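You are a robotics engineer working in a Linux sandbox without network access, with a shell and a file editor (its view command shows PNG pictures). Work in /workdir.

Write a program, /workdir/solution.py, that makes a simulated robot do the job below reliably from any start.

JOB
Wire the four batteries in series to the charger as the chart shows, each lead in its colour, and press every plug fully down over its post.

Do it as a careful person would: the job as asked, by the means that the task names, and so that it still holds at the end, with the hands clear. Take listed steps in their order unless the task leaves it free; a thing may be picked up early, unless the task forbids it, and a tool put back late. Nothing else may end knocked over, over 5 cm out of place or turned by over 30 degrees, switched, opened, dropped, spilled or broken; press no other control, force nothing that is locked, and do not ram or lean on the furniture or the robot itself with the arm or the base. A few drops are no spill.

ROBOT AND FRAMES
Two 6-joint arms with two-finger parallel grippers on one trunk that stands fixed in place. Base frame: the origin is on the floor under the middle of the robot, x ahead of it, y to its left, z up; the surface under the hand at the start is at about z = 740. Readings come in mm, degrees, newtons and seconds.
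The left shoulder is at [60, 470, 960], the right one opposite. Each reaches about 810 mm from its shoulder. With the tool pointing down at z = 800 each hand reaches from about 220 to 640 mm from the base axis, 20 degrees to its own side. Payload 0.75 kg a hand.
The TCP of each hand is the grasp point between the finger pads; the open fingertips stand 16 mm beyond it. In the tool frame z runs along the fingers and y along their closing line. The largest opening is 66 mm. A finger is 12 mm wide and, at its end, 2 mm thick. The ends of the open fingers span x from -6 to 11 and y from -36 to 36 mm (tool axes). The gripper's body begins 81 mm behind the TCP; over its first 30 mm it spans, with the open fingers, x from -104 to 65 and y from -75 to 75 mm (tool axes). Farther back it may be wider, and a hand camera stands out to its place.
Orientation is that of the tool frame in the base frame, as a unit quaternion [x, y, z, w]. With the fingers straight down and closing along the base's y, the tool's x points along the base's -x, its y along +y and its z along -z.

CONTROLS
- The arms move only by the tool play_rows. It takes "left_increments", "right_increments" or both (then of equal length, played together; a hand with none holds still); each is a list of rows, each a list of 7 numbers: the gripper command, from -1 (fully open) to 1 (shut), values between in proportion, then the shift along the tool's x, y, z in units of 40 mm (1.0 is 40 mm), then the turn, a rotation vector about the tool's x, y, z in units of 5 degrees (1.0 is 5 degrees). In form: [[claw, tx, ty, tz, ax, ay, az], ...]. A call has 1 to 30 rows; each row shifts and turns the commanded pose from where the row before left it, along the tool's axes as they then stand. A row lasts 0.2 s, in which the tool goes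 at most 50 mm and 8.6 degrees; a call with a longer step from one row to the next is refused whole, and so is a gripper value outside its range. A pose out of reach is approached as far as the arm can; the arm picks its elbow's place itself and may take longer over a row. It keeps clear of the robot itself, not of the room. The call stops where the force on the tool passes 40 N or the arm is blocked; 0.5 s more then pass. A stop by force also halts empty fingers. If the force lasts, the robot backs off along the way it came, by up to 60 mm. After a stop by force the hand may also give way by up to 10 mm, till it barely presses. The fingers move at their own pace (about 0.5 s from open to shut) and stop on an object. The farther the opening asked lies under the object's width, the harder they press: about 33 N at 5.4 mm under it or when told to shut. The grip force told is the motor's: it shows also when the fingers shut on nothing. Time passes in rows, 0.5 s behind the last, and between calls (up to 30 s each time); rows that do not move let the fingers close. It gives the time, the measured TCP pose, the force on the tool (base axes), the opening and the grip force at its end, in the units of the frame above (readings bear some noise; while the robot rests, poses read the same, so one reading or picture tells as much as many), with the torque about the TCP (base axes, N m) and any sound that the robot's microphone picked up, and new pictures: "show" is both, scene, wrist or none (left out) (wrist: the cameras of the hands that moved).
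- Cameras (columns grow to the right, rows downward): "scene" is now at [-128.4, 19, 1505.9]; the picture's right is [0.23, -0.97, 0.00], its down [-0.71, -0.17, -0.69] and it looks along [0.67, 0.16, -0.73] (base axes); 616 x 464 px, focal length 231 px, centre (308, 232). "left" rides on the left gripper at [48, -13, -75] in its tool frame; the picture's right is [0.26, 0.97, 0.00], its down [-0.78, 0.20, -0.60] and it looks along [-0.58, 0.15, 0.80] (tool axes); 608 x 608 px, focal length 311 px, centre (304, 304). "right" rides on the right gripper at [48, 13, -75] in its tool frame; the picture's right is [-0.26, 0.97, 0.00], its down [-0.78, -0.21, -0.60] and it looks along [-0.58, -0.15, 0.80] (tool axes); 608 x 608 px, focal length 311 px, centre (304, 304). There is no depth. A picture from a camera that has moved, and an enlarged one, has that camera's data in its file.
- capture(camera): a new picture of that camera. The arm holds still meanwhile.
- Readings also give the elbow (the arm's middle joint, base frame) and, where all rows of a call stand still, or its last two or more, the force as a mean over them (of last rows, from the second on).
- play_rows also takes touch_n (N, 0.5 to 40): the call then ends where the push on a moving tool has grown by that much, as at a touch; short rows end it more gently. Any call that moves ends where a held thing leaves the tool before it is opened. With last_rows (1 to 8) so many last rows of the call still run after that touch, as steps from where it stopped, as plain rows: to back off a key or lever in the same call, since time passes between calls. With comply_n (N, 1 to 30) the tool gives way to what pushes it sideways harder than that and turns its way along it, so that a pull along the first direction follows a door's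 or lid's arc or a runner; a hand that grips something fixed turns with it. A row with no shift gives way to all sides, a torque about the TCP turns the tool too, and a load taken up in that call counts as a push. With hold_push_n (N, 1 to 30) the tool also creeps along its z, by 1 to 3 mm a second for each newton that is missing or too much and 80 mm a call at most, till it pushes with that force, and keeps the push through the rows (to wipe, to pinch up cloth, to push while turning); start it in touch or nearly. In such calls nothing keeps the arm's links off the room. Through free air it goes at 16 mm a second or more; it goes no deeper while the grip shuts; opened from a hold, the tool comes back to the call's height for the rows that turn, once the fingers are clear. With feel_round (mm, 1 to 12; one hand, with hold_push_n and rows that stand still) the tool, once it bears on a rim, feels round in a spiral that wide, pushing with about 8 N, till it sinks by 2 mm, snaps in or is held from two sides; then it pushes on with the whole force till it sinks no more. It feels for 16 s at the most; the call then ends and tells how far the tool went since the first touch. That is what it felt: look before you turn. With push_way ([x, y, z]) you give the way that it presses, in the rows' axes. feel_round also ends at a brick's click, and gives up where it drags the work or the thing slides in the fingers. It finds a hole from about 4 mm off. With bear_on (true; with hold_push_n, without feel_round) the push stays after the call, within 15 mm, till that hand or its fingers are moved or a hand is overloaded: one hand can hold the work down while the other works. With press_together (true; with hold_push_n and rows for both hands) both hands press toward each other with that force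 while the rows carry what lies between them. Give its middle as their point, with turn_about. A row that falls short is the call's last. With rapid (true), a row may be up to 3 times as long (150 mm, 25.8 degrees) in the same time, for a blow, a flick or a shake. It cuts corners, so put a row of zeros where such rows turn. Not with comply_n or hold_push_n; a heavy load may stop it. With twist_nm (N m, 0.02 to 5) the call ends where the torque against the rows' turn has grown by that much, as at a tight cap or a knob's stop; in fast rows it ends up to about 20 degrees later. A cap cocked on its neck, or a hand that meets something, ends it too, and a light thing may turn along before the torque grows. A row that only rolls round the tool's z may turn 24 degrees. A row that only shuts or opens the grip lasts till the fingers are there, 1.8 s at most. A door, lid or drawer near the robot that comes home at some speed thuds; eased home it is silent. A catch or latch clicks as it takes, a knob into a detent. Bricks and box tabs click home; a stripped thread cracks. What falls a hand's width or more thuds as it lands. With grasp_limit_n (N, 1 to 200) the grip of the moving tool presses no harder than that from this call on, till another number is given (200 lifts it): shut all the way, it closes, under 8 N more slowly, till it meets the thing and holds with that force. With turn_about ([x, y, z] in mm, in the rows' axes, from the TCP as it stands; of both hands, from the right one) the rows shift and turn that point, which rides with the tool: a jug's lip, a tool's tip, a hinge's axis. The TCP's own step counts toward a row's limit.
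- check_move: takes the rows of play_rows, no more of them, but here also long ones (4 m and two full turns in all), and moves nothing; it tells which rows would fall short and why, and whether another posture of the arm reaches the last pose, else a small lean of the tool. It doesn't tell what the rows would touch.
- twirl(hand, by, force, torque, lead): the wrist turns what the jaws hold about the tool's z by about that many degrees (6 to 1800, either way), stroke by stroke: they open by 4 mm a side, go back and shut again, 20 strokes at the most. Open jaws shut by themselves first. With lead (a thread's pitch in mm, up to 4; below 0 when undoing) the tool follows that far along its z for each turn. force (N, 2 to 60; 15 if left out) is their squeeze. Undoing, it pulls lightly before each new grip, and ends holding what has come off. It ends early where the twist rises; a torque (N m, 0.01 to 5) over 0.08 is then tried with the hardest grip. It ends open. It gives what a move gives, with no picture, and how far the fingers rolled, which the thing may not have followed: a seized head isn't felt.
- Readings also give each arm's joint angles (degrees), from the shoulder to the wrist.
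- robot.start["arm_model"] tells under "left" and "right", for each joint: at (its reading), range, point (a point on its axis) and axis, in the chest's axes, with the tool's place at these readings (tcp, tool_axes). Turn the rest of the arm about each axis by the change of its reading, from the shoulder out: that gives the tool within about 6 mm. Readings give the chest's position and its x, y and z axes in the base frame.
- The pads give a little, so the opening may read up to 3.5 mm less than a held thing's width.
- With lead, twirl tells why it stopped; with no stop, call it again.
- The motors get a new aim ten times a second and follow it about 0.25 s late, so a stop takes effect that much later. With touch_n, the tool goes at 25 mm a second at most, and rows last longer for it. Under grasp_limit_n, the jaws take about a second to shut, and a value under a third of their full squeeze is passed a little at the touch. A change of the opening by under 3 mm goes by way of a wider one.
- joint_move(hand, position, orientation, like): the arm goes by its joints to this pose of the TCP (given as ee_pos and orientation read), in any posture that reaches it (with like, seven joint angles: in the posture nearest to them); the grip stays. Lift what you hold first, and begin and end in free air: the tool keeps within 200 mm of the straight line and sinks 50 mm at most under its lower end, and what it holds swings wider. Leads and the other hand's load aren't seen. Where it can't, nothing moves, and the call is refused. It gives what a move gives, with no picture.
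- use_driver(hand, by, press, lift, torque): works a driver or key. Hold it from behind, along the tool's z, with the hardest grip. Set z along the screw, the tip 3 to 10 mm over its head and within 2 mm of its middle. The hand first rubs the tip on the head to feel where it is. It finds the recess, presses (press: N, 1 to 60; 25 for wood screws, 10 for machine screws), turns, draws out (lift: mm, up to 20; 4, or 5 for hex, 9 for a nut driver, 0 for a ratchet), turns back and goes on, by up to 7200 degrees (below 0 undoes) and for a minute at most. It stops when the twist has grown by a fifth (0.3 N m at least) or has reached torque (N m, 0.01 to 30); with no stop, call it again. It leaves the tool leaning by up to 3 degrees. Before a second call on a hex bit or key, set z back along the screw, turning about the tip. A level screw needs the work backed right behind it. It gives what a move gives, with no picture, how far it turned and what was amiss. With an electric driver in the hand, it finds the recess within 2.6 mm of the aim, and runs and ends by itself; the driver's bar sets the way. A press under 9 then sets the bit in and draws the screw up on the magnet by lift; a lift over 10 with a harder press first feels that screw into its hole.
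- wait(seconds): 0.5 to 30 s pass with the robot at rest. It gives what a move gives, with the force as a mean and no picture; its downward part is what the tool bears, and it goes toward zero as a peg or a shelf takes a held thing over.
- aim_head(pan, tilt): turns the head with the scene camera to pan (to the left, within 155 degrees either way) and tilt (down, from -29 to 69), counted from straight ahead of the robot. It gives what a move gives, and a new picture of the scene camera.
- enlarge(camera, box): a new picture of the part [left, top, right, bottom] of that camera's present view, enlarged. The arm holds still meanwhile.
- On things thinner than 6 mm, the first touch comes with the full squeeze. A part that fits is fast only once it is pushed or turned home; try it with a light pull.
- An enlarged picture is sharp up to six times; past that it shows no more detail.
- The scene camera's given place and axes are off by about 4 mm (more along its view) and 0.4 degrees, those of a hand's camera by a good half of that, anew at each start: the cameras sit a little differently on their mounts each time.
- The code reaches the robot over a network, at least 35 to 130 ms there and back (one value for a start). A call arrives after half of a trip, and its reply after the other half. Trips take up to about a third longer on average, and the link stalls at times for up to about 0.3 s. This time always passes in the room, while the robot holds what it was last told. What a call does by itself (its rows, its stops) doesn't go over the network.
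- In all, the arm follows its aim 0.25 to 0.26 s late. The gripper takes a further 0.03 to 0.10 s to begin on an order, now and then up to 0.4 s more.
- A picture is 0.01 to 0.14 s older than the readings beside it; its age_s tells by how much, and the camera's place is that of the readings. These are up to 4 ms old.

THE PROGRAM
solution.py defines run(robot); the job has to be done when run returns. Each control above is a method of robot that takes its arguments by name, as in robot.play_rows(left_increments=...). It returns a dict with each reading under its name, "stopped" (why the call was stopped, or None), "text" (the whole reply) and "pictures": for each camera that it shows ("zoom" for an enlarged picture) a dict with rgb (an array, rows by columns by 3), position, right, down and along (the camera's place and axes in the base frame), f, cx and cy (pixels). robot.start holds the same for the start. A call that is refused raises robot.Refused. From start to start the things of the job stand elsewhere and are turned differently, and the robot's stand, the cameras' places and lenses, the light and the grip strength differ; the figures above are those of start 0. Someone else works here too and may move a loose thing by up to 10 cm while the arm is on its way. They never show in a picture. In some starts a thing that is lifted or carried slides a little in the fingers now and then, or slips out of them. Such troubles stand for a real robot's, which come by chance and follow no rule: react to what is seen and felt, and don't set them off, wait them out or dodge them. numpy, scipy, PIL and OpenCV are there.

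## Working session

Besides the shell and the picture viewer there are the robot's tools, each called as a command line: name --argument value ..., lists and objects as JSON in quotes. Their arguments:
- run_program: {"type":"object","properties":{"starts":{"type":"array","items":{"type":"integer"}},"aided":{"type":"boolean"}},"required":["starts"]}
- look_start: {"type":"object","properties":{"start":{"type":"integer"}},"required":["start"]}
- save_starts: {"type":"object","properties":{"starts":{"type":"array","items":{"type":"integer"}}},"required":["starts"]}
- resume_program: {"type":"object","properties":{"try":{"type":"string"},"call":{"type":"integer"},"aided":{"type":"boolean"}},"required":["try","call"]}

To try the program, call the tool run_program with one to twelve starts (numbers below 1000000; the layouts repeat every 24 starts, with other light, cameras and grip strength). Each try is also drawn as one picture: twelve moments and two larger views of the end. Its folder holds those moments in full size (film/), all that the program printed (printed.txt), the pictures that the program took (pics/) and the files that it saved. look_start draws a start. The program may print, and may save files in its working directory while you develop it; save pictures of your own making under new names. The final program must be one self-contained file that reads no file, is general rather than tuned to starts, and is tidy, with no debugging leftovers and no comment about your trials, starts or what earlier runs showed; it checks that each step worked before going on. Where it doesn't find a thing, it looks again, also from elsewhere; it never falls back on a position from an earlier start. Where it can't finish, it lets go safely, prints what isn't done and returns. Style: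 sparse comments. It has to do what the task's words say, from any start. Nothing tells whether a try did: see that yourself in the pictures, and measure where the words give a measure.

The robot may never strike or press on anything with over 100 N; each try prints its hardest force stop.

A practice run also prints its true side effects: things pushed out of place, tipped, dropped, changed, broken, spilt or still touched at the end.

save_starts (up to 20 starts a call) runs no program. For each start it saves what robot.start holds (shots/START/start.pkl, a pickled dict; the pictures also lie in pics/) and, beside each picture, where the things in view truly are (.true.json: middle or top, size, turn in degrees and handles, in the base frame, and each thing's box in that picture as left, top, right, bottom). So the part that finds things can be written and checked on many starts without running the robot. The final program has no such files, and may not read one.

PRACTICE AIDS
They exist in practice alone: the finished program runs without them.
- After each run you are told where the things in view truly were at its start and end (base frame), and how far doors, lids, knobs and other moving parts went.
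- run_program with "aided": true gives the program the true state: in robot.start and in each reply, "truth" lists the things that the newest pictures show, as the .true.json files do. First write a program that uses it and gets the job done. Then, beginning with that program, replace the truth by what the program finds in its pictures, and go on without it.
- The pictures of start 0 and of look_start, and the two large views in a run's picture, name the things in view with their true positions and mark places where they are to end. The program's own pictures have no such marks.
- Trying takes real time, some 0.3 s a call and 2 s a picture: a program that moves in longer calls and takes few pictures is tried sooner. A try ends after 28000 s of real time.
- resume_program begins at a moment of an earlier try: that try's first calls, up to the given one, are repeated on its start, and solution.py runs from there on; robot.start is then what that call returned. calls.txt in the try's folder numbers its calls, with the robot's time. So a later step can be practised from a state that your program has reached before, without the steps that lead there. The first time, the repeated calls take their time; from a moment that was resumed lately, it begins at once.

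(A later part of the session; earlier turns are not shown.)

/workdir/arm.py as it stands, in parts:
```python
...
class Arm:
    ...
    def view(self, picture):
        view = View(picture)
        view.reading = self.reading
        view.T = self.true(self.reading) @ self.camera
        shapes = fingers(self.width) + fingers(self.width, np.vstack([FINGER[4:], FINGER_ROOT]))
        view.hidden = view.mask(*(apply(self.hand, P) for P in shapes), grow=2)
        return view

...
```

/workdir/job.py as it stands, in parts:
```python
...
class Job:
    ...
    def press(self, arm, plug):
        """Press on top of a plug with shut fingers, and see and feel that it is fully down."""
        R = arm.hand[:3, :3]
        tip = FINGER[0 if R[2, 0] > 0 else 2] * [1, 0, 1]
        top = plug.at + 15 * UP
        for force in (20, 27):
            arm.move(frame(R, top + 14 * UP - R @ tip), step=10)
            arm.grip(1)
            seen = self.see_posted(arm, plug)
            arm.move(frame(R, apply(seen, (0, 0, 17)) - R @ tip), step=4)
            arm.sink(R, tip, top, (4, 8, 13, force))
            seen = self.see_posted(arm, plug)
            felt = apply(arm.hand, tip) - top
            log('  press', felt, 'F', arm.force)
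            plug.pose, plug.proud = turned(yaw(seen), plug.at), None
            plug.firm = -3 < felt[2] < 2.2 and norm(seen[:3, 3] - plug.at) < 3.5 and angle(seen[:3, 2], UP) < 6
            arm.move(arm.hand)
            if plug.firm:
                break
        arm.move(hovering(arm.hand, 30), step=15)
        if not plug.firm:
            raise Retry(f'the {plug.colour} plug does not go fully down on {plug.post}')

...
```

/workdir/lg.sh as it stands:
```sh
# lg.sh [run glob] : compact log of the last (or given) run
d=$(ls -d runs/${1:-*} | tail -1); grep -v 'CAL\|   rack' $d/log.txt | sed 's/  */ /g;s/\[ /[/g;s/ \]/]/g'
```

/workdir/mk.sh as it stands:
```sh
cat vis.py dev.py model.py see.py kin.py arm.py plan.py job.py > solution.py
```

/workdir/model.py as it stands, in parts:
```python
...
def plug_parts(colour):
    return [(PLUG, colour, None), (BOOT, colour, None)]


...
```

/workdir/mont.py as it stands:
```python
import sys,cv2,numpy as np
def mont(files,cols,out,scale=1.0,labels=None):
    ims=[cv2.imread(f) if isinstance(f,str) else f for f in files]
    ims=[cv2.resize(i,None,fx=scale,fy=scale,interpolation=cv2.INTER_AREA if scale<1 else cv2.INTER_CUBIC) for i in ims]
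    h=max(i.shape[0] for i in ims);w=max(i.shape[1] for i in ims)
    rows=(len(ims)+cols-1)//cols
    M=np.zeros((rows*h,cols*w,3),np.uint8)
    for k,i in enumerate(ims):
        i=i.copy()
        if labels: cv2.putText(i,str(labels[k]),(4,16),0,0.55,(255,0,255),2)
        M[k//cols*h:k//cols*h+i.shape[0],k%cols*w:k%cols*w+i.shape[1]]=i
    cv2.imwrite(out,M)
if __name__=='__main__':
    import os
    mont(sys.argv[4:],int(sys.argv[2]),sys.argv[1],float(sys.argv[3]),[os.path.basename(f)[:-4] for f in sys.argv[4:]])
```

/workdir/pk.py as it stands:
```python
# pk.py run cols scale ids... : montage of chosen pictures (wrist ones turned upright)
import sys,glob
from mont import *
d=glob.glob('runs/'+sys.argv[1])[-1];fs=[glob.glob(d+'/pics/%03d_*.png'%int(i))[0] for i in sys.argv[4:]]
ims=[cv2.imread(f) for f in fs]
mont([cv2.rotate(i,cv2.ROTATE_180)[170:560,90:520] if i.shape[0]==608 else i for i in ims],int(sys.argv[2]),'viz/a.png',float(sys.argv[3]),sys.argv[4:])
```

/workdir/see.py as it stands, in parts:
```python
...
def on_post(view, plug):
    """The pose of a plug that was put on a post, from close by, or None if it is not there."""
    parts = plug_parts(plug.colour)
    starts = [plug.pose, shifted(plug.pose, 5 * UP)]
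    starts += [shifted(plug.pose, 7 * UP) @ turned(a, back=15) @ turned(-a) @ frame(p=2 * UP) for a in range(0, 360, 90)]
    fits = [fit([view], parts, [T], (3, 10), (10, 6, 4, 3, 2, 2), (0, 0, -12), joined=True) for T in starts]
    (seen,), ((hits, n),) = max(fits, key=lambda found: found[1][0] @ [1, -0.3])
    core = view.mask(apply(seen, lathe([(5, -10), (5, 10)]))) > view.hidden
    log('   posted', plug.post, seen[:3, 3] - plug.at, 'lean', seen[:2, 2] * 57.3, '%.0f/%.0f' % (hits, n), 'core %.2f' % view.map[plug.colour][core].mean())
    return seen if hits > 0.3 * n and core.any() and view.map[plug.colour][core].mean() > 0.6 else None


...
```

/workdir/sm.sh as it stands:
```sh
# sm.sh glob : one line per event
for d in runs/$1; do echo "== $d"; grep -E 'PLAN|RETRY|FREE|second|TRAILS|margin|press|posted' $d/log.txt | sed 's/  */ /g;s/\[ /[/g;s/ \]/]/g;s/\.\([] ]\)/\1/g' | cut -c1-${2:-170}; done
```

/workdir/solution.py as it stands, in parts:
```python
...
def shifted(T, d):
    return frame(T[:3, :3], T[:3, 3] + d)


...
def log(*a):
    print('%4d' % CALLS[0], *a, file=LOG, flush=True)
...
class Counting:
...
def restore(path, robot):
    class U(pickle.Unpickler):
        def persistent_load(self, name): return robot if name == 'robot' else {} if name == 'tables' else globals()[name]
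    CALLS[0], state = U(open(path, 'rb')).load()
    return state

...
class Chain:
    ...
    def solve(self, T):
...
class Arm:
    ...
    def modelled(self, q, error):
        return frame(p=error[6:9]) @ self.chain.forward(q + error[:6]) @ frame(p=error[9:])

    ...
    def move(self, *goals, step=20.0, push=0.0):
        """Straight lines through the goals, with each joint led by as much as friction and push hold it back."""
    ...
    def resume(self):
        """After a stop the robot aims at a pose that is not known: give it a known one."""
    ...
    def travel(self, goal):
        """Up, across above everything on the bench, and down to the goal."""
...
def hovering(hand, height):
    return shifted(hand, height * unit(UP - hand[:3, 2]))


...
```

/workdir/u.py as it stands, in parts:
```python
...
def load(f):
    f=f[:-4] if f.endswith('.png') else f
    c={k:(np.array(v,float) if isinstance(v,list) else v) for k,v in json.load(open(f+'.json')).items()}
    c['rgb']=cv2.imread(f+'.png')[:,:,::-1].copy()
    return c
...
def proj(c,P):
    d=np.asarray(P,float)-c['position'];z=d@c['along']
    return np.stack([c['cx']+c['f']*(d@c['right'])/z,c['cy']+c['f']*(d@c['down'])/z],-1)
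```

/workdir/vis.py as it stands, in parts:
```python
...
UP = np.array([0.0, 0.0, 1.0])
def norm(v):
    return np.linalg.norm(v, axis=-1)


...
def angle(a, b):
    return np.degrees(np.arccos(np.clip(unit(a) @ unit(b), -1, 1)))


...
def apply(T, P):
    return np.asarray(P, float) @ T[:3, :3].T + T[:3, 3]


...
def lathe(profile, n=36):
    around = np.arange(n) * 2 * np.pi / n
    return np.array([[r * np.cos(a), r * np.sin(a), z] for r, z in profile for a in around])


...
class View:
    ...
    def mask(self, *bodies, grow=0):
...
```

run_program --starts '[26]'

```text
start 26: the program ran to its end; ended at 241 s after 149 calls; force stops 0; side effects: none; picture: runs/026_start26/film.png
truly, at the start (base frame, mm): red lead middle [447.0, 259.0, 746.0]; red plug middle [448.0, 365.0, 755.0], turned -93.0 degrees; red plug middle [437.0, 154.0, 755.0], turned 87.0 degrees; yellow lead middle [318.0, 140.0, 746.0]; yellow plug middle [334.0, 244.0, 755.0], turned -96.0 degrees; yellow plug middle [310.0, 35.0, 755.0], turned 84.0 degrees; yellow lead middle [419.0, 45.0, 746.0]; yellow plug middle [392.0, 147.0, 755.0], turned -77.0 degrees; yellow plug middle [438.0, -59.0, 755.0], turned 103.0 degrees; yellow lead middle [370.0, -77.0, 746.0]; yellow plug middle [376.0, 28.0, 755.0], turned -91.0 degrees; yellow plug middle [374.0, -183.0, 755.0], turned 89.0 degrees; black lead middle [449.0, -339.0, 746.0]; black plug middle [384.0, -256.0, 755.0], turned -55.0 degrees; black plug middle [506.0, -428.0, 755.0], turned 125.0 degrees
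truly, at the end (base frame, mm): red lead middle [447.0, 259.0, 746.0]; red plug middle [448.0, 365.0, 755.0], turned -93.0 degrees; red plug middle [437.0, 154.0, 755.0], turned 87.0 degrees; yellow lead middle [318.0, 140.0, 746.0]; yellow plug middle [334.0, 244.0, 755.0], turned -96.0 degrees; yellow plug middle [310.0, 35.0, 755.0], turned 84.0 degrees; yellow lead middle [419.0, 45.0, 746.0]; yellow plug middle [392.0, 147.0, 755.0], turned -77.0 degrees; yellow plug middle [438.0, -59.0, 755.0], turned 103.0 degrees; yellow lead middle [370.0, -77.0, 746.0]; yellow plug middle [376.0, 28.0, 755.0], turned -91.0 degrees; yellow plug middle [374.0, -183.0, 755.0], turned 89.0 degrees; black lead middle [503.0, -255.0, 816.0]; black plug middle [512.0, -157.0, 850.0], turned -102.0 degrees; black plug middle [486.0, -332.0, 755.0], turned 36.0 degrees
Starting the step anew: the black plug does not go fully down on 4 -
Starting the step anew: the black plug does not go fully down on 4 -
Starting the step anew: the black plug does not go fully down on 4 -
Starting the step anew: the black plug does not go fully down on 4 -
Not done: ['charger -', '4 -', '3 -', '4 +', '2 -', '3 +', '1 -', '2 +', 'charger +', '1 +']
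```

```bash
cd /workdir && sh lg.sh | sed -n 10,66p; ls runs/026*/pics/*.png | xargs -n1 basename | cut -c1-3 | tr '\n' ' '
```

```text
 18 held [3.3 0.2 9.4] [-21.5 0.3 -53.1] 53/75
 20 held [3.1 0. 9.5] [-22.4 0.3 -52.8] 51/74
 20 foot [-1.3 -23.1 37.6] lean [0.5 0.9] F [-4.5 -3.3 -0.3]
 22 held [3.4 -0. 9.2] [-22.3 -0.9 -52.8] 60/77
 22 foot [-1.2 0.2 31.5] lean [1.8 0.1] F [-9.6 -5.3 0.6]
 24 held [3.4 0.3 9.2] [-21.6 1. -53.1] 50/73
 24 foot [1. 1.4 22.] lean [-2.5 -0.7] F [10.8 6.4 -2.7]
 26 held [3.2 0.3 9.4] [-22.6 1.6 -52.6] 49/72
 26 foot [-1.5 1.1 17.7] lean [-0.1 1.3] F [-10.1 -6.3 -0.2]
 28 held [3.4 0.1 9.4] [-21.2 1.1 -53.2] 45/77
 28 foot [-0.1 1. 10.] lean [-0.1 -0.2] F [0.3 0.5 4.9]
 29 sink 2 [-0.2 0.7 7.1] [-0.3 -0.4 6.4]
 30 sink 4 [0. 0.6 6.6] [-5.2 -3.5 12.6]
 31 sink 6 [-0.1 0.6 5.9] [-2.2 -2.2 14.5]
 32 sink 8 [-0.5 -0.4 -0.8] [-3.6 -1. 10.6]
 37 posted 4 - [0.1 -0.7 0.3] lean [2.3 11.8] 57/96 core 1.00
 39 sink 4 [-1. 2.1 1.4] [11.1 7.3 2.4]
 40 sink 8 [-0.7 1.8 1.] [-5. -1.8 10.1]
 41 sink 13 [-0.7 1.7 1.] [-4.9 -2. 17.3]
 42 sink 20 [-0.7 1.7 0.8] [0.1 1.7 26.5]
 43 posted 4 - [-0.6 -1.2 -0.4] lean [4. 13.] 53/87 core 1.00
 43 press [-1. 1.8 0.6] F [-0.9 2. 27.5]
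 47 posted 4 - [-0. -0.9 -0.2] lean [1.1 9.7] 65/98 core 1.00
 49 sink 4 [0.9 1.8 1.1] [6.1 2.5 6.3]
 50 sink 8 [0.6 1.5 1.] [5.2 4.2 9.3]
 51 sink 13 [0.3 1.3 1.1] [11.1 8.2 13.4]
 52 sink 27 [0.4 1.2 1.] [0. 1.7 25.6]
 53 posted 4 - [-0.3 -1.2 -0.1] lean [0.1 8.2] 52/89 core 1.00
 53 press [0.2 1.3 0.6] F [-1. 1.6 25.5]
 55 RETRY the black plug does not go fully down on 4 -
 61 proud 4 - -1.2 [-0.6 -0.3 -0.8] [24.1 41.] core 0.99
 61 survey r[443 376]0.81/3 r[432 157]0.78/2 y[330 256]0.82/2 y[306 37]0.80/1 y[435 -56]0.79/2 y[387 158]0.79/2 y[370 -179]0.78/2 y[372 40]0.78/1 b[479 -324]0.79/97
 61 FREE 4 - D 182 az -100 p[479.3 -324.4 752.7] tilt 97 boot 23/68
 61 PLAN right black p[510.1 -144.8 850.] tilt 0 boot -103/0 -> 4 - boot -103 cost 0.0 grip az 180 tilt 30 [29. 46. 71. 27. 47. -68.]
 66 posted 4 - [-1.5 -3.6 1.7] lean [0.6 5.8] 56/107 core 1.00
 68 sink 4 [-0.4 -1. -0.1] [-10.8 -7.2 8.6]
 69 sink 8 [-0. -0.8 -0.4] [-10.7 -7.4 12.3]
 70 sink 13 [0.1 -0.9 -0.5] [-9.3 -6.5 18.9]
 71 sink 20 [-0.4 -0.8 -0.8] [-4.6 -4.4 26.3]
 72 posted 4 - [-1. -1.7 -0.6] lean [4.6 9.2] 46/89 core 1.00
 72 press [-0.4 -0.8 -0.3] F [-5.5 -4.7 27.1]
 76 posted 4 - [-1. -1.6 0.1] lean [4.8 8.4] 50/104 core 1.00
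 78 sink 4 [1.2 0.5 0.4] [11. 6.8 1.7]
 79 sink 8 [-0.1 -0. 0.6] [12. 5.5 5.2]
 80 sink 13 [0. -0.1 0.2] [-3.8 -2. 16.5]
 81 sink 27 [0.1 -0.3 0.1] [-3. -2.4 31.1]
 82 posted 4 - [-0.8 -1.2 -0.7] lean [5.6 11.1] 46/89 core 1.00
 82 press [0.1 0.3 -0.3] F [-3.7 -2.2 31.7]
 84 RETRY the black plug does not go fully down on 4 -
 90 proud 4 - -1.6 [-1.3 0. -0.5] [24.1 40.] core 0.99
 90 survey r[443 376]0.81/3 r[432 157]0.78/2 y[330 256]0.82/2 y[306 37]0.80/1 y[435 -56]0.79/2 y[387 158]0.79/2 y[370 -179]0.78/2 y[372 40]0.78/1 b[479 -324]0.80/97
 90 FREE 4 - D 182 az -100 p[479.4 -324.4 752.8] tilt 97 boot 22/67
 90 PLAN right black p[510.1 -144.8 850.] tilt 0 boot -94/0 -> 4 - boot -94 cost 0.0 grip az 180 tilt 30 [28. 48. 67. 28. 53. -76.]
 95 posted 4 - [0.4 1.4 -2.3] lean [-0.2 0.9] 63/103 core 1.00
 97 sink 4 [-0.5 0.5 -0.3] [0.8 0.1 6.5]
 98 sink 8 [-0.5 0.4 -0.4] [6. 2.6 8.5]
 99 sink 13 [-0.6 0.3 -0.4] [7.2 4.9 10.6]
000 000 000 001 005 006 007 011 014 016 020 023 026 028 031 033 035 047 054 059 066 074 075 076 079 082 089 094 101 108 109 110 113 116 123 127 134 141 142 143 146 149 156 160 167 175 176 177 
```

```bash
cd /workdir && python3 pk.py 026_start26 3 1.0 47 54 82
```

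```text
(no output)
```

View /workdir/viz/a.png

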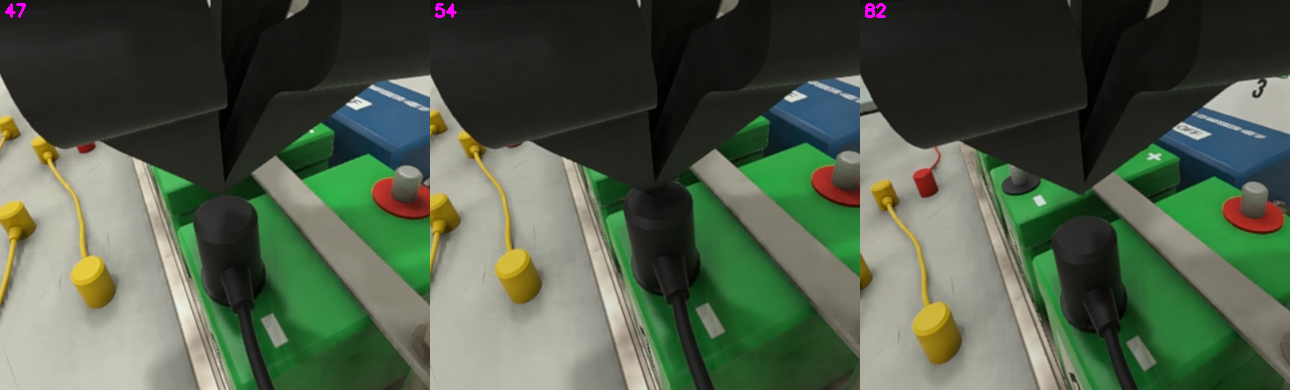

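```bash
cd /workdir && python3 - <<'E'
s=open('see.py').read()
s=s.replace('''    parts = plug_parts(plug.colour)
    starts = [plug.pose, shifted''','''    parts = plug_parts(plug.colour)
    if plug.colour != 'yellow':
        view.hidden |= view.mask(apply(plug.pose, lathe([(12.4, -17), (12.4, -15)])), grow=2)
    starts = [plug.pose, shifted''')
s=s.replace('''    (seen,), ((hits, n),) = max(fits, key=lambda found: found[1][0] @ [1, -0.3])
''','''    (seen,), ((hits, n),) = max(fits, key=lambda found: found[1][0] @ [1, -0.3] - 0.3 * angle(found[0][0][:3, 2], UP))
''')
open('see.py','w').write(s)
s=open('job.py').read()
s=s.replace(" and norm(seen[:3, 3] - plug.at) < 3.5 and angle(seen[:3, 2], UP) < 6"," and norm(seen[:3, 3] - plug.at) < 4")
open('job.py','w').write(s)
E
sh mk.sh
```

```text
(no output)
```

run_program --starts '[26]'

```text
start 26: the program ran to its end; ended at 826 s after 459 calls; force stops 0; side effects: none; picture: runs/027_start26/film.png
truly, at the start (base frame, mm): red lead middle [447.0, 259.0, 746.0]; red plug middle [448.0, 365.0, 755.0], turned -93.0 degrees; red plug middle [437.0, 154.0, 755.0], turned 87.0 degrees; yellow lead middle [318.0, 140.0, 746.0]; yellow plug middle [334.0, 244.0, 755.0], turned -96.0 degrees; yellow plug middle [310.0, 35.0, 755.0], turned 84.0 degrees; yellow lead middle [419.0, 45.0, 746.0]; yellow plug middle [392.0, 147.0, 755.0], turned -77.0 degrees; yellow plug middle [438.0, -59.0, 755.0], turned 103.0 degrees; yellow lead middle [370.0, -77.0, 746.0]; yellow plug middle [376.0, 28.0, 755.0], turned -91.0 degrees; yellow plug middle [374.0, -183.0, 755.0], turned 89.0 degrees; black lead middle [449.0, -339.0, 746.0]; black plug middle [384.0, -256.0, 755.0], turned -55.0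 degrees; black plug middle [506.0, -428.0, 755.0], turned 125.0 degrees
truly, at the end (base frame, mm): red lead middle [447.0, 259.0, 746.0]; red plug middle [448.0, 365.0, 755.0], turned -93.0 degrees; red plug middle [437.0, 154.0, 755.0], turned 87.0 degrees; yellow lead middle [418.0, 95.0, 821.0]; yellow plug middle [509.0, 130.0, 850.0], turned -149.0 degrees; yellow plug middle [364.0, 55.0, 755.0], turned 109.0 degrees; yellow lead middle [509.0, -27.0, 840.0]; yellow plug middle [510.0, 34.0, 850.0], turned -129.0 degrees; yellow plug middle [593.0, -55.0, 850.0], turned 152.0 degrees; yellow lead middle [523.0, -112.0, 836.0]; yellow plug middle [593.0, -153.0, 850.0], turned -171.0 degrees; yellow plug middle [509.0, -60.0, 850.0], turned -145.0 degrees; black lead middle [524.0, -219.0, 836.0]; black plug middle [512.0, -157.0, 850.0], turned -102.0 degrees; black plug middle [551.0, -247.0, 850.0], turned -154.0 degrees
Starting the step anew: the fingers missed the yellow plug
Starting the step anew: the left arm stopped: stopped in row 10 (left hand): the held thing left the tool; the commanded pose is now the measured one
Starting the step anew: the left arm stopped: out of reach
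Starting the step anew: the left arm stopped: out of reach
Not done: ['2 +', 'charger +', '1 +']
```

```bash
cd /workdir; sh sm.sh '027*' 175 | grep -v posted
```

```text
== runs/027_start26
 6 PLAN right black p[378 -244.7 755.4] tilt 2 boot -56/2 -> 4 - boot -100 cost 0.3 grip az 180 tilt 30 [21 44 98 32 51 -131]
 43 press [-0.9 1.8 -0.9] F [0.5 1.1 26.9]
 49 FREE 4 - D 184 az -100 p[479.4 -326 752.5] tilt 84 boot 35/44
 49 second 11.3 stand 11.0
 49 PLAN right black p[479.4 -326 752.5] tilt 84 boot 35/44 -> [426.1 -290.3 758.9] boot 40 cost 11.0 grip az 130 tilt 55 [34 46 96 -52 41 -58]
 52 PLAN right black p[479.4 -326 751.6] tilt 92 boot 35/56 -> charger - boot -170 cost 7.2 grip az -140 tilt 55 [4 61 69 30 73 36]
 95 press [-2.1 -0 -0.2] F [-3.2 -2.1 20.4]
 101 PLAN right yellow p[370 -179.5 755.3] tilt 2 boot 87/0 -> 3 - boot -140 cost 2.6 grip az 180 tilt 30 [52 58 69 -24 78 154]
 144 press [-1 -1.1 -0.2] F [2.5 1.4 16.1]
 150 FREE 3 - D 162 az -132 p[401.8 -170.3 754.6] tilt 105 boot 34/10
 150 second 13.9 stand 11.9
 150 PLAN right yellow p[401.8 -170.3 754.6] tilt 105 boot 34/10 -> [381.2 -157.8 759.1] boot 40 cost 11.9 grip az -90 tilt 65 [23 54 87 49 55 36]
 157 RETRY the fingers missed the yellow plug
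 163 FREE 3 - D 167 az -132 p[397.5 -173.1 754.6] tilt 105 boot 32/15
 163 second 12.9 stand 10.8
 163 PLAN right yellow p[397.5 -173.1 754.6] tilt 105 boot 32/15 -> [381.2 -157.8 759.1] boot 40 cost 10.8 grip az -100 tilt 65 [23 54 85 45 59 42]
 213 press [0.1 -0.4 0.9] F [9.9 2.3 32.9]
 220 PLAN left yellow p[387 158.2 755.3] tilt 2 boot -74/-0 -> 2 - boot -130 cost 7.2 grip az 70 tilt 35 [-55 42 104 70 29 -119]
 229 margin 0.9712414517131946 [-61 56 21 14 76 -38]
 255 press [-2.1 0.6 -0.3] F [-7.2 5.3 29.3]
 261 FREE 2 - D 188 az -124 p[405.2 -111.1 751.1] tilt 90 boot 21/36
 261 second 16.2 stand 15.5
 261 PLAN right yellow p[405.2 -111.1 751.1] tilt 90 boot 21/36 -> [401.7 -83.5 759.1] boot 70 cost 15.5 grip az -120 tilt 60 [34 51 86 42 40 66]
 263 second inf stand 14.6
 279 FREE 2 - D 174 az -132 p[393.1 -83.7 755.3] tilt 2 boot 44/1
 279 PLAN right yellow p[393.1 -83.7 755.3] tilt 2 boot 44/1 -> 3 + boot 150 cost 3.9 grip az -90 tilt 40 [65 67 55 -45 78 127]
 315 press [-0.2 -0.3 -0] F [3.3 0.6 22]
 321 PLAN left yellow p[329.8 255.6 755.3] tilt 2 boot -94/-0 -> 1 - boot -150 cost 6.9 grip az 180 tilt 30 [-50 46 94 20 62 -154]
 332 RETRY the left arm stopped: stopped in row 10 (left hand): the held thing left the tool; the commanded pose is now the measured one
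 340 PLAN left yellow p[298.5 273.1 755.2] tilt 1 boot -84/-0 -> 1 - boot -150 cost 7.1 grip az 170 tilt 30 [-52 43 102 20 59 -156]
 376 press [-0.8 -0.1 -0.6] F [-8.9 8.6 23.1]
 382 FREE 1 - D 186 az -153 p[343.5 56.5 757.4] tilt 15 boot 20/-13
 382 PLAN left yellow p[343.5 56.5 757.4] tilt 15 boot 20/-13 -> 2 + boot 160 cost 5.1 grip az 180 tilt 40 [-37 74 47 -51 88 138]
 385 PLAN left yellow p[343.5 56.5 753.2] tilt 81 boot 33/81 -> 2 + boot 160 cost 1.9 grip az 180 tilt 40 [-71 60 74 47 56 55]
 386 RETRY the left arm stopped: out of reach
 394 FREE 1 - D 184 az -153 p[345.1 56.9 754.4] tilt 75 boot -130/-73
 394 PLAN left yellow p[345.1 56.9 754.4] tilt 75 boot -130/-73 -> 2 + boot -70 cost 6.7 grip az -10 tilt 50 [-65 56 73 28 51 76]
 397 second 18.8 stand inf
 397 PLAN left yellow p[509.5 140.2 850] tilt 0 boot -150/0 -> 1 - boot -150 cost 5.9 grip az 180 tilt 30 [-46 54 57 28 64 -91]
 400 second 18.5 stand inf
 436 press [-0.6 0 -0.4] F [8.1 -5.8 17.2]
 442 FREE 1 - D 169 az -152 p[359.8 61.5 753.4] tilt 80 boot -111/-75
 442 second 17.9 stand 12.0
 442 PLAN right yellow p[359.8 61.5 753.4] tilt 80 boot -111/-75 -> [380.8 32.2 756.7] boot 60 cost 12.0 grip az -10 tilt 40 [72 66 60 -58 43 -89]
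 445 second 14.8 stand 17.0
 445 PLAN left yellow p[359.8 61.5 752.6] tilt 84 boot -81/-56 -> 2 + boot 40 cost 14.8 grip az -40 tilt 45 [-69 61 67 40 63 69]
 451 RETRY the left arm stopped: out of reach
 459 FREE 1 - D 172 az -153 p[357.2 61.2 757.5] tilt 17 boot 35/-16
```

```bash
cd /workdir && ls -la --time-style=full-iso runs/027*/ | awk '{print $7,$9}' | cut -c1-8,19- | tr '\n' ' '; echo; sh lg.sh '027*' | awk '$1>=321 && $1<=340' | cut -c1-150;  sh lg.sh '027*' | awk '$1>=382 && $1<=412' | grep -v 'proud' | cut -c1-150; sh lg.sh '027*' | awk '$1>=442' | grep -v 'proud' | cut -c1-150
```

```text
  21:43:19 . 21:21:58 .. 00:00:00 calls.txt 21:22:17 ck_0006_step.pkl 21:23:24 ck_0019_mount.pkl 21:24:28 ck_0049_step.pkl 21:25:30 ck_0064_mount.pkl 21:26:57 ck_0101_step.pkl 21:28:06 ck_0119_mount.pkl 21:29:15 ck_0150_step.pkl 21:29:49 ck_0163_step.pkl 21:30:28 ck_0174_mount.pkl 21:32:06 ck_0220_step.pkl 21:32:49 ck_0232_mount.pkl 21:33:43 ck_0261_step.pkl 21:34:31 ck_0279_step.pkl 21:35:13 ck_0291_mount.pkl 21:36:22 ck_0321_step.pkl 21:37:20 ck_0340_step.pkl 21:38:11 ck_0353_mount.pkl 21:39:12 ck_0382_step.pkl 21:39:47 ck_0394_step.pkl 21:40:44 ck_0411_mount.pkl 21:41:49 ck_0442_step.pkl 21:42:41 ck_0459_step.pkl 21:43:18 film 00:00:00 film.png 21:42:41 log.txt 21:42:35 pics 21:42:41 printed.txt 21:21:58 solution.py 
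 321 proud 4 - -1.3 [-0.8 -0.1 -0.7] [23. 41.] core 0.99
 321 proud charger - -1.4 [-0.5 0.1 -1.] [18.4 38.] core 0.99
 321 proud 3 - -1.2 [-0.8 -0. -0.5] [25.1 37.] core 1.00
 321 proud 4 + -1.4 [-0.4 0.2 -1.] [22.9 31.] core 1.00
 321 proud 2 - -1.2 [-0.6 -0. -0.7] [30. 38.] core 1.00
 321 proud 3 + -1.0 [-0.6 -0.1 -0.5] [22.4 33.] core 1.00
 321 survey r[443 376]0.80/3 r[432 157]0.77/2 y[330 256]0.81/2 y[306 37]0.81/1
 321 PLAN left yellow p[329.8 255.6 755.3] tilt 2 boot -94/-0 -> 1 - boot -150 cost 6.9 grip az 180 tilt 30 [-50. 46. 94. 20. 62. -154.]
 324 inspect 0.76 p[329.3 257.1 752.2] tilt 1 boot -98/1 off [-0.5 1.6 -3.1]
 326 near 28 78/93 p[329.8 255.6 755.2] tilt 2 boot -98/2 miss [-5.1 -0.2 -28.8]
 328 near 0 83/106 p[329.8 255.6 755.2] tilt 0 boot -100/0 miss [1.8 -0.7 -0.1]
 329 width 21.4
 331 held [0. -0. 8.2] [-24.4 0. -51.8] 52/67
 332 RETRY the left arm stopped: stopped in row 10 (left hand): the held thing left the tool; the commanded pose is now the measured one
 340 proud 4 - -1.3 [-0.8 -0.1 -0.7] [22.7 41.] core 0.99
 340 proud charger - -1.4 [-0.5 0.1 -1.] [18.4 38.] core 0.99
 340 proud 3 - -1.2 [-0.7 -0. -0.5] [25.3 37.] core 1.00
 340 proud 4 + -1.4 [-0.4 0.2 -1.1] [23.1 31.] core 1.00
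 340 proud 2 - -1.2 [-0.6 -0. -0.7] [30.3 38.] core 1.00
 340 proud 3 + -1.0 [-0.6 -0.1 -0.5] [22.4 33.] core 1.00
 340 survey r[443 376]0.80/3 r[432 157]0.78/2 y[298 273]0.81/1 y[309 53]0.78/1
 340 PLAN left yellow p[298.5 273.1 755.2] tilt 1 boot -84/-0 -> 1 - boot -150 cost 7.1 grip az 170 tilt 30 [-52. 43. 102. 20. 59. -156.]
 382 survey r[443 376]0.80/4 r[432 157]0.78/2 y[344 57]0.78/15
 382 FREE 1 - D 186 az -153 p[343.5 56.5 757.4] tilt 15 boot 20/-13
 382 PLAN left yellow p[343.5 56.5 757.4] tilt 15 boot 20/-13 -> 2 + boot 160 cost 5.1 grip az 180 tilt 40 [-37. 74. 47. -51. 88. 138.]
 385 inspect 0.83 p[344.1 54.4 750.6] tilt 81 boot 33/81 off [0.6 -2.1 -6.8]
 385 PLAN left yellow p[343.5 56.5 753.2] tilt 81 boot 33/81 -> 2 + boot 160 cost 1.9 grip az 180 tilt 40 [-71. 60. 74. 47. 56. 55.]
 386 RETRY the left arm stopped: out of reach
 394 survey r[443 376]0.80/4 r[432 157]0.78/2 y[345 57]0.79/75
 394 FREE 1 - D 184 az -153 p[345.1 56.9 754.4] tilt 75 boot -130/-73
 394 PLAN left yellow p[345.1 56.9 754.4] tilt 75 boot -130/-73 -> 2 + boot -70 cost 6.7 grip az -10 tilt 50 [-65. 56. 73. 28. 51. 76.]
 397 inspect 0.81 p[345.1 56.1 749.7] tilt 98 boot 97/52 off [-0. -0.8 -4.7]
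 397 second 18.8 stand inf
 397 PLAN left yellow p[509.5 140.2 850.] tilt 0 boot -150/0 -> 1 - boot -150 cost 5.9 grip az 180 tilt 30 [-46. 54. 57. 28. 64. -91.]
 400 second 18.5 stand inf
 402 near 28 1 - p[509.5 140.2 850.] tilt 0 boot -150/0 miss [-6.5 0.4 -27.2]
 404 near 0 1 - p[509.5 140.2 850.] tilt 0 boot -150/0 miss [1.3 1. -0.5]
 405 width 21.0
 408 held [1. 0. 9.6] [-25.6 0.5 -51.3] 54/69
 410 held [1.3 -0.1 9.3] [-24.6 0.3 -51.7] 49/69
 412 held [1.2 -0. 9.4] [-24.9 0.3 -51.6] 55/70
 412 foot [-18. -7.9 39.1] lean [0.6 0.1] F [-7.3 7.1 0.]
 442 survey r[443 376]0.80/4 r[432 157]0.78/2 y[360 62]0.79/80
 442 FREE 1 - D 169 az -152 p[359.8 61.5 753.4] tilt 80 boot -111/-75
 442 second 17.9 stand 12.0
 442 PLAN right yellow p[359.8 61.5 753.4] tilt 80 boot -111/-75 -> [380.8 32.2 756.7] boot 60 cost 12.0 grip az -10 tilt 40 [72. 66. 60. -58. 43. -89
 445 inspect 0.78 p[360.3 62.2 743.7] tilt 84 boot -81/-56 off [0.5 0.7 -9.7]
 445 second 14.8 stand 17.0
 445 PLAN left yellow p[359.8 61.5 752.6] tilt 84 boot -81/-56 -> 2 + boot 40 cost 14.8 grip az -40 tilt 45 [-69. 61. 67. 40. 63. 69.]
 450 inspect 0.79 p[361.4 60.5 747.7] tilt 84 boot 86/76 off [1.6 -1. -4.9]
 451 RETRY the left arm stopped: out of reach
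 459 survey r[443 376]0.80/3 r[432 157]0.78/2 y[357 61]0.76/17
 459 FREE 1 - D 172 az -153 p[357.2 61.2 757.5] tilt 17 boot 35/-16
```

View /workdir/runs/027_start26/film.png

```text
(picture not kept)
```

```bash
cd /workdir && ls runs/027*/pics/*.png | xargs -n1 basename | tail -42 | tr '\n' ' '; cat u.py | head -20
```

```text
381_zoom.png 382_zoom.png 385_left.png 387_left.png 390_left.png 393_left.png 395_left.png 397_left.png 399_left.png 401_left.png 403_left.png 405_left.png 414_left.png 420_left.png 424_zoom.png 425_zoom.png 426_zoom.png 429_left.png 437_zoom.png 438_zoom.png 439_zoom.png 442_left.png 445_left.png 448_left.png 450_left.png 454_left.png 456_left.png 458_left.png 460_left.png 462_left.png 464_left.png 466_left.png 477_left.png 483_left.png 487_zoom.png 488_zoom.png 489_zoom.png 492_right.png 498_left.png 505_zoom.png 506_zoom.png 507_zoom.png import json,cv2,numpy as np
np.set_printoptions(precision=1, suppress=True, linewidth=200)
def load(f):
    f=f[:-4] if f.endswith('.png') else f
    c={k:(np.array(v,float) if isinstance(v,list) else v) for k,v in json.load(open(f+'.json')).items()}
    c['rgb']=cv2.imread(f+'.png')[:,:,::-1].copy()
    return c
def ray(c,u,v):
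    d=c['along']+c['right']*(u-c['cx'])/c['f']+c['down']*(v-c['cy'])/c['f']
    return d/np.linalg.norm(d)
def onz(c,u,v,z):
    d=ray(c,u,v);return c['position']+d*(z-c['position'][2])/d[2]
def proj(c,P):
    d=np.asarray(P,float)-c['position'];z=d@c['along']
    return np.stack([c['cx']+c['f']*(d@c['right'])/z,c['cy']+c['f']*(d@c['down'])/z],-1)
```

```bash
cd /workdir && python3 - <<'E'
import u,cv2,glob,numpy as np
from mont import mont
d=glob.glob('runs/027*')[0]+'/pics/'
ims=[];lab=[]
for n,P in (('425_zoom',(338,48,755)),('429_left',(343,56,755)),('442_left',(343,56,755)),('488_zoom',(355,53,755)),('492_right',(360,60,755)),('498_left',(360,60,755))):
    c=u.load(d+n); x,y=u.proj(c,P); r=int(45*c['f']/np.linalg.norm(c['position']-P))
    im=cv2.getRectSubPix(c['rgb'][:,:,::-1].copy(),(2*r,2*r),(float(x),float(y)))
    if 'zoom' not in n: im=cv2.rotate(im,cv2.ROTATE_180)
    ims.append(cv2.resize(im,(330,330),interpolation=cv2.INTER_CUBIC));lab.append(n)
mont(ims,3,'viz/a.png',1.0,lab)
E
```

```text
(no output)
```

View /workdir/viz/a.png

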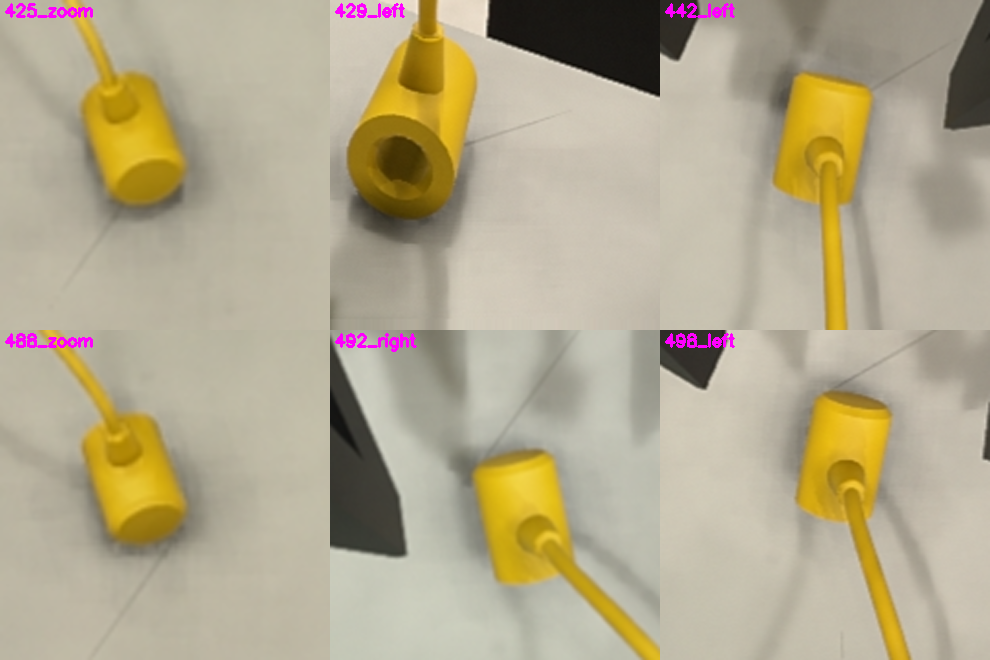

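```bash
cd /workdir && sh lg.sh '027*' | awk '$1>=150 && $1<=215' | grep -v 'proud\|survey' | cut -c1-150; sed -n '1,50p' runs/027*/calls.txt | awk '{printf "%s:%s ", $1, $2}'
```

```text
 150 FREE 3 - D 162 az -132 p[401.8 -170.3 754.6] tilt 105 boot 34/10
 150 second 13.9 stand 11.9
 150 PLAN right yellow p[401.8 -170.3 754.6] tilt 105 boot 34/10 -> [381.2 -157.8 759.1] boot 40 cost 11.9 grip az -90 tilt 65 [23. 54. 87. 49. 55. 36
 152 inspect 0.71 p[404.6 -172.2 746.5] tilt 87 boot 31/6 off [2.8 -1.9 -8.]
 154 near 28 76/100 p[401.8 -170.3 751.8] tilt 86 boot 31/5 miss [10.5 2.2 -25.1]
 156 near 0 95/127 p[401.8 -170.3 751.8] tilt 87 boot 31/5 miss [0.7 -0.2 1.1]
 157 width 29.9
 157 RETRY the fingers missed the yellow plug
 163 FREE 3 - D 167 az -132 p[397.5 -173.1 754.6] tilt 105 boot 32/15
 163 second 12.9 stand 10.8
 163 PLAN right yellow p[397.5 -173.1 754.6] tilt 105 boot 32/15 -> [381.2 -157.8 759.1] boot 40 cost 10.8 grip az -100 tilt 65 [23. 54. 85. 45. 59. 4
 165 inspect 0.73 p[401. -175.5 747.9] tilt 88 boot 29/13 off [3.5 -2.4 -6.7]
 167 near 28 75/100 p[397.5 -173.1 751.4] tilt 88 boot 30/12 miss [9. -2.1 -24.8]
 169 near 0 96/126 p[397.5 -173.1 751.4] tilt 88 boot 31/10 miss [-0. 2. -0.1]
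 170 width 20.4
 172 held [7.2 0.4 16.9] [-40.8 -0.9 -40.2] 74/98
 175 held [7.5 0.7 16.3] [-40.1 -1.1 -40.9] 64/99
 175 foot [4. -5.7 64.6] lean [0.8 -0.6] F [-13.4 -5.3 -1.1]
 177 held [7.6 0.8 15.9] [-42.8 -0.7 -38.1] 71/100
 177 foot [0.7 -5.1 31.5] lean [-0.5 3.9] F [2. 0.5 1.8]
 179 held [7.8 0.8 15.5] [-42.9 -0.4 -37.9] 73/101
 179 foot [-0.2 1. 23.2] lean [-0.4 0.4] F [-12.4 -4.9 1.4]
 181 held [7.8 0.8 15.4] [-43.4 -0.6 -37.4] 73/101
 181 foot [0. 1.1 18.5] lean [0.1 0.5] F [-14.4 -5. 0.1]
 183 held [8. 0.5 15.2] [-45.1 -0.4 -35.4] 74/100
 183 foot [1.2 2.2 14.9] lean [-0.1 1.9] F [2. 0.3 9.6]
 185 held [8. 0.6 15.1] [-45.3 0.3 -35.1] 70/101
 185 foot [-0.8 0.9 21.] lean [-0.6 1.] F [16.9 4.9 -3.7]
 187 held [8. 0.7 15.] [-45.1 0.5 -35.3] 69/101
 187 foot [2.1 0.7 23.9] lean [-0.1 -0.3] F [-13.5 -4.8 0.8]
 189 held [8.1 0.8 14.7] [-45.2 0.7 -35.2] 69/101
 189 foot [0.9 -0.8 19.7] lean [-0.5 0.1] F [-3.8 -1.7 1.8]
 191 held [8.2 0.5 14.5] [-46.6 -0.2 -33.4] 67/99
 191 foot [1.1 -1. 13.2] lean [0.9 1.9] F [-12.2 -5.8 7.8]
 193 held [8.1 0.5 14.9] [-45.9 0.2 -34.3] 69/100
 193 foot [0.2 2. 25.1] lean [-0.1 -0.6] F [17.7 5.5 -3.]
 195 held [8.2 0.6 14.9] [-46.4 0.7 -33.6] 66/100
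 195 foot [1.3 -1.2 22.3] lean [-0.1 1.3] F [-16.2 -4.7 0.9]
 197 held [8.3 0.6 14.3] [-46.6 0.1 -33.3] 71/101
 197 foot [0.7 -1. 18.7] lean [0.2 0.4] F [-15. -4.5 0.6]
 199 held [8.4 0.4 14.6] [-48.5 -0.7 -30.5] 67/101
 199 foot [-0. -1.9 10.5] lean [1. 3.1] F [12.7 0.8 -0.2]
 200 sink 2 [-0.1 -2.1 6.7] [11.6 2.5 1.4]
 201 sink 4 [0.1 -1.7 4.9] [-13.3 -6. 11.]
 202 sink 6 [-0. -1.8 0.6] [1.6 -2.2 13.]
 207 posted 4 + [-0.4 -2. 0.8] lean [-0.7 0.1] 104/142 core 1.00
 209 sink 4 [1. -0.8 1.3] [-11.3 -3.5 8.4]
 210 sink 8 [0.1 -0.7 1.3] [9.7 2. 12.8]
 211 sink 13 [0.4 -0.5 1.2] [-8.4 -2.9 19.2]
 212 sink 20 [0.4 -0.5 1.] [10.3 1.4 31.9]
 213 posted 4 + [-0.2 -1.3 0.1] lean [-0.6 1.6] 87/127 core 1.00
 213 press [0.1 -0.4 0.9] F [9.9 2.3 32.9]
1:1.3 2:5.8 3:9.6 4:9.6 5:9.7 6:9.8 7:32.5 8:35.5 9:36.3 10:38.8 11:39.5 12:41.0 13:41.8 14:43.4 15:45.2 16:45.9 17:51.8 18:52.5 19:57.4 20:58.2 21:60.4 22:61.1 23:62.7 24:63.4 25:64.7 26:65.5 27:67.0 28:67.7 29:69.3 30:70.5 31:71.6 32:72.8 33:73.8 34:75.3 35:76.9 36:78.4 37:79.2 38:81.1 39:82.2 40:83.2 41:84.2 42:85.1 43:85.9 44:87.2 45:88.4 46:92.6 47:92.6 48:92.7 49:92.8 50:103.0 
```

```bash
cd /workdir && cat > expD.py <<'E'

def run(robot):
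    import datetime
    robot = Counting(robot)
    log(datetime.datetime.now())
    job, = restore('/workdir/runs/027_start26/ck_0382_step.pkl', robot)
    arm = job.arms[0]; arm.reply = robot.start; arm.command = arm.reading
    H = lambda q: hovering(arm.modelled(np.array(q, float), arm.error) @ arm.tips, 70)
    arm.travel(H([-37, 74, 47, -51, 88, 138]))
    try:
        arm.travel(H([-71, 60, 74, 47, 56, 55]))
    except Retry as e:
        log(e, arm.reply['text'])
    log(arm.chain.solve(arm.reading))
    arm.lost = True
    arm.resume()
    log(arm.reply['text'][:300])
    log('dq', arm.chain.solve(arm.command) - arm.chain.solve(arm.reading))
    for d in (UP * 30, -UP * 30):
        arm.move(shifted(arm.hand, d))
        log('dq', arm.chain.solve(arm.command) - arm.chain.solve(arm.reading))
    log(datetime.datetime.now())
E
sh mk.sh && cat expD.py >> solution.py
```

```text
(no output)
```

run_program --starts '[26]'

```text
start 26: the program crashed; ended at 21 s after 6 calls; force stops 0; side effects: none; picture: runs/028_start26/film.png
truly, at the start (base frame, mm): red lead middle [447.0, 259.0, 746.0]; red plug middle [448.0, 365.0, 755.0], turned -93.0 degrees; red plug middle [437.0, 154.0, 755.0], turned 87.0 degrees; yellow lead middle [318.0, 140.0, 746.0]; yellow plug middle [334.0, 244.0, 755.0], turned -96.0 degrees; yellow plug middle [310.0, 35.0, 755.0], turned 84.0 degrees; yellow lead middle [419.0, 45.0, 746.0]; yellow plug middle [392.0, 147.0, 755.0], turned -77.0 degrees; yellow plug middle [438.0, -59.0, 755.0], turned 103.0 degrees; yellow lead middle [370.0, -77.0, 746.0]; yellow plug middle [376.0, 28.0, 755.0], turned -91.0 degrees; yellow plug middle [374.0, -183.0, 755.0], turned 89.0 degrees; black lead middle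 [449.0, -339.0, 746.0]; black plug middle [384.0, -256.0, 755.0], turned -55.0 degrees; black plug middle [506.0, -428.0, 755.0], turned 125.0 degrees
truly, at the end (base frame, mm): red lead middle [447.0, 259.0, 746.0]; red plug middle [448.0, 365.0, 755.0], turned -93.0 degrees; red plug middle [437.0, 154.0, 755.0], turned 87.0 degrees; yellow lead middle [318.0, 140.0, 746.0]; yellow plug middle [334.0, 244.0, 755.0], turned -96.0 degrees; yellow plug middle [310.0, 35.0, 755.0], turned 84.0 degrees; yellow lead middle [419.0, 45.0, 746.0]; yellow plug middle [392.0, 147.0, 755.0], turned -77.0 degrees; yellow plug middle [438.0, -59.0, 755.0], turned 103.0 degrees; yellow lead middle [370.0, -77.0, 746.0]; yellow plug middle [376.0, 28.0, 755.0], turned -91.0 degrees; yellow plug middle [374.0, -183.0, 755.0], turned 89.0 degrees; black lead middle [449.0, -339.0, 746.0]; black plug middle [384.0, -256.0, 755.0], turned -55.0 degrees; black plug middle [506.0, -428.0, 755.0], turned 125.0 degrees
Traceback (most recent call last):
  File "solution.py", line 1540, in run
    arm.move(shifted(arm.hand, d))
    ~~~~~~~~^^^^^^^^^^^^^^^^^^^^^^
  File "solution.py", line 806, in move
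    self.play(poses + poses[-1:])
    ~~~~~~~~~^^^^^^^^^^^^^^^^^^^^
  File "solution.py", line 773, in play
    raise Retry(f"the {self.side} arm stopped: {self.reply['stopped'] or 'out of reach'}")
<run_path>.Retry: the left arm stopped: out of reach
```

run_program --starts '[26]'

```text
start 26: the program crashed; ended at 21 s after 6 calls; force stops 0; side effects: none; picture: runs/029_start26/film.png
truly, at the start (base frame, mm): red lead middle [447.0, 259.0, 746.0]; red plug middle [448.0, 365.0, 755.0], turned -93.0 degrees; red plug middle [437.0, 154.0, 755.0], turned 87.0 degrees; yellow lead middle [318.0, 140.0, 746.0]; yellow plug middle [334.0, 244.0, 755.0], turned -96.0 degrees; yellow plug middle [310.0, 35.0, 755.0], turned 84.0 degrees; yellow lead middle [419.0, 45.0, 746.0]; yellow plug middle [392.0, 147.0, 755.0], turned -77.0 degrees; yellow plug middle [438.0, -59.0, 755.0], turned 103.0 degrees; yellow lead middle [370.0, -77.0, 746.0]; yellow plug middle [376.0, 28.0, 755.0], turned -91.0 degrees; yellow plug middle [374.0, -183.0, 755.0], turned 89.0 degrees; black lead middle [449.0, -339.0, 746.0]; black plug middle [384.0, -256.0, 755.0], turned -55.0 degrees; black plug middle [506.0, -428.0, 755.0], turned 125.0 degrees
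truly, at the end (base frame, mm): red lead middle [447.0, 259.0, 746.0]; red plug middle [448.0, 365.0, 755.0], turned -93.0 degrees; red plug middle [437.0, 154.0, 755.0], turned 87.0 degrees; yellow lead middle [318.0, 140.0, 746.0]; yellow plug middle [334.0, 244.0, 755.0], turned -96.0 degrees; yellow plug middle [310.0, 35.0, 755.0], turned 84.0 degrees; yellow lead middle [419.0, 45.0, 746.0]; yellow plug middle [392.0, 147.0, 755.0], turned -77.0 degrees; yellow plug middle [438.0, -59.0, 755.0], turned 103.0 degrees; yellow lead middle [370.0, -77.0, 746.0]; yellow plug middle [376.0, 28.0, 755.0], turned -91.0 degrees; yellow plug middle [374.0, -183.0, 755.0], turned 89.0 degrees; black lead middle [449.0, -339.0, 746.0]; black plug middle [384.0, -256.0, 755.0], turned -55.0 degrees; black plug middle [506.0, -428.0, 755.0], turned 125.0 degrees
Traceback (most recent call last):
  File "solution.py", line 1540, in run
    arm.move(shifted(arm.hand, d))
    ~~~~~~~~^^^^^^^^^^^^^^^^^^^^^^
  File "solution.py", line 806, in move
    self.play(poses + poses[-1:])
    ~~~~~~~~~^^^^^^^^^^^^^^^^^^^^
  File "solution.py", line 773, in play
    raise Retry(f"the {self.side} arm stopped: {self.reply['stopped'] or 'out of reach'}")
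<run_path>.Retry: the left arm stopped: out of reach
```

```bash
cd /workdir && cat runs/028*/log.txt | cut -c1-420; grep 2026 runs/029*/log.txt
```

```text
   0 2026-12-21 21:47:01.195134
 385 the left arm stopped: out of reach clock: 18.3
left_ee_pos: [307.6, 41.4, 823.7]
left_orientation: [0.929, 0.186, 0.318, -0.027]
left_ft_force: [-0.8, -1.6, 4.4]
left_wrist_torque: [0.1, 0.32, 0.12]
left_width: 0.0
left_grasp_force: 18.5
left_joint angles: [74.1, 39.1, 0.0, 86.1, -42.9, 62.9, -60.2]
left_elbow: [126.5, 243.1, 1155.9]
left hand out of reach, approached as far as the arm can: row 27 (row 27: the arm would meet the robot's body; short by 6.0 mm and 0.0 degrees)
right_ee_pos: [308.8, -172.8, 1091.7]
right_orientation: [-0.002, 1.0, -0.007, -0.004]
right_ft_force: [0.4, 0.0, -1.3]
right_wrist_torque: [0.05, -0.04, 0.01]
right_width: 66.0
right_grasp_force: 0.1
right_joint angles: [50.2, 6.6, 0.0, 75.8, -0.1, 98.6, 49.9]
right_elbow: [118.6, -398.1, 1251.1]
left joints allow a turn about the tool's z of: [110.0, -230.0]
chest position: [-0.2, 0.0, 960.1]
chest axes: [[1.0, 0.0, 0.0], [0.0, 1.0, 0.0], [0.0, 0.0, 1.0]]
head pan, tilt: [-9.4, 48.2]
 385 [-74.1  50.3  74.8  42.8  62.9  60.3]
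 386 clock: 19.1
left_ee_pos: [307.6, 41.2, 823.3]
left_orientation: [0.929, 0.186, 0.318, -0.026]
left_ft_force: [0.3, 0.9, 7.7]
left_wrist_torque: [-0.03, 0.57, 0.07]
left_width: 0.0
left_grasp_force: 18.6
left_joint angles: [74.1, 39.1, 0.0, 86.1, -42.9, 62.8, -60.2]
left_elbow: [126.5, 243.1, 1155.9]
 386 dq [ 0.  -0.  -0.1 -0.1  0.2  0.1]
 387 dq [-0.  -2.  -0.8 -0.1  0.2  0.3]
   0 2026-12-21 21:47:57.053422
```

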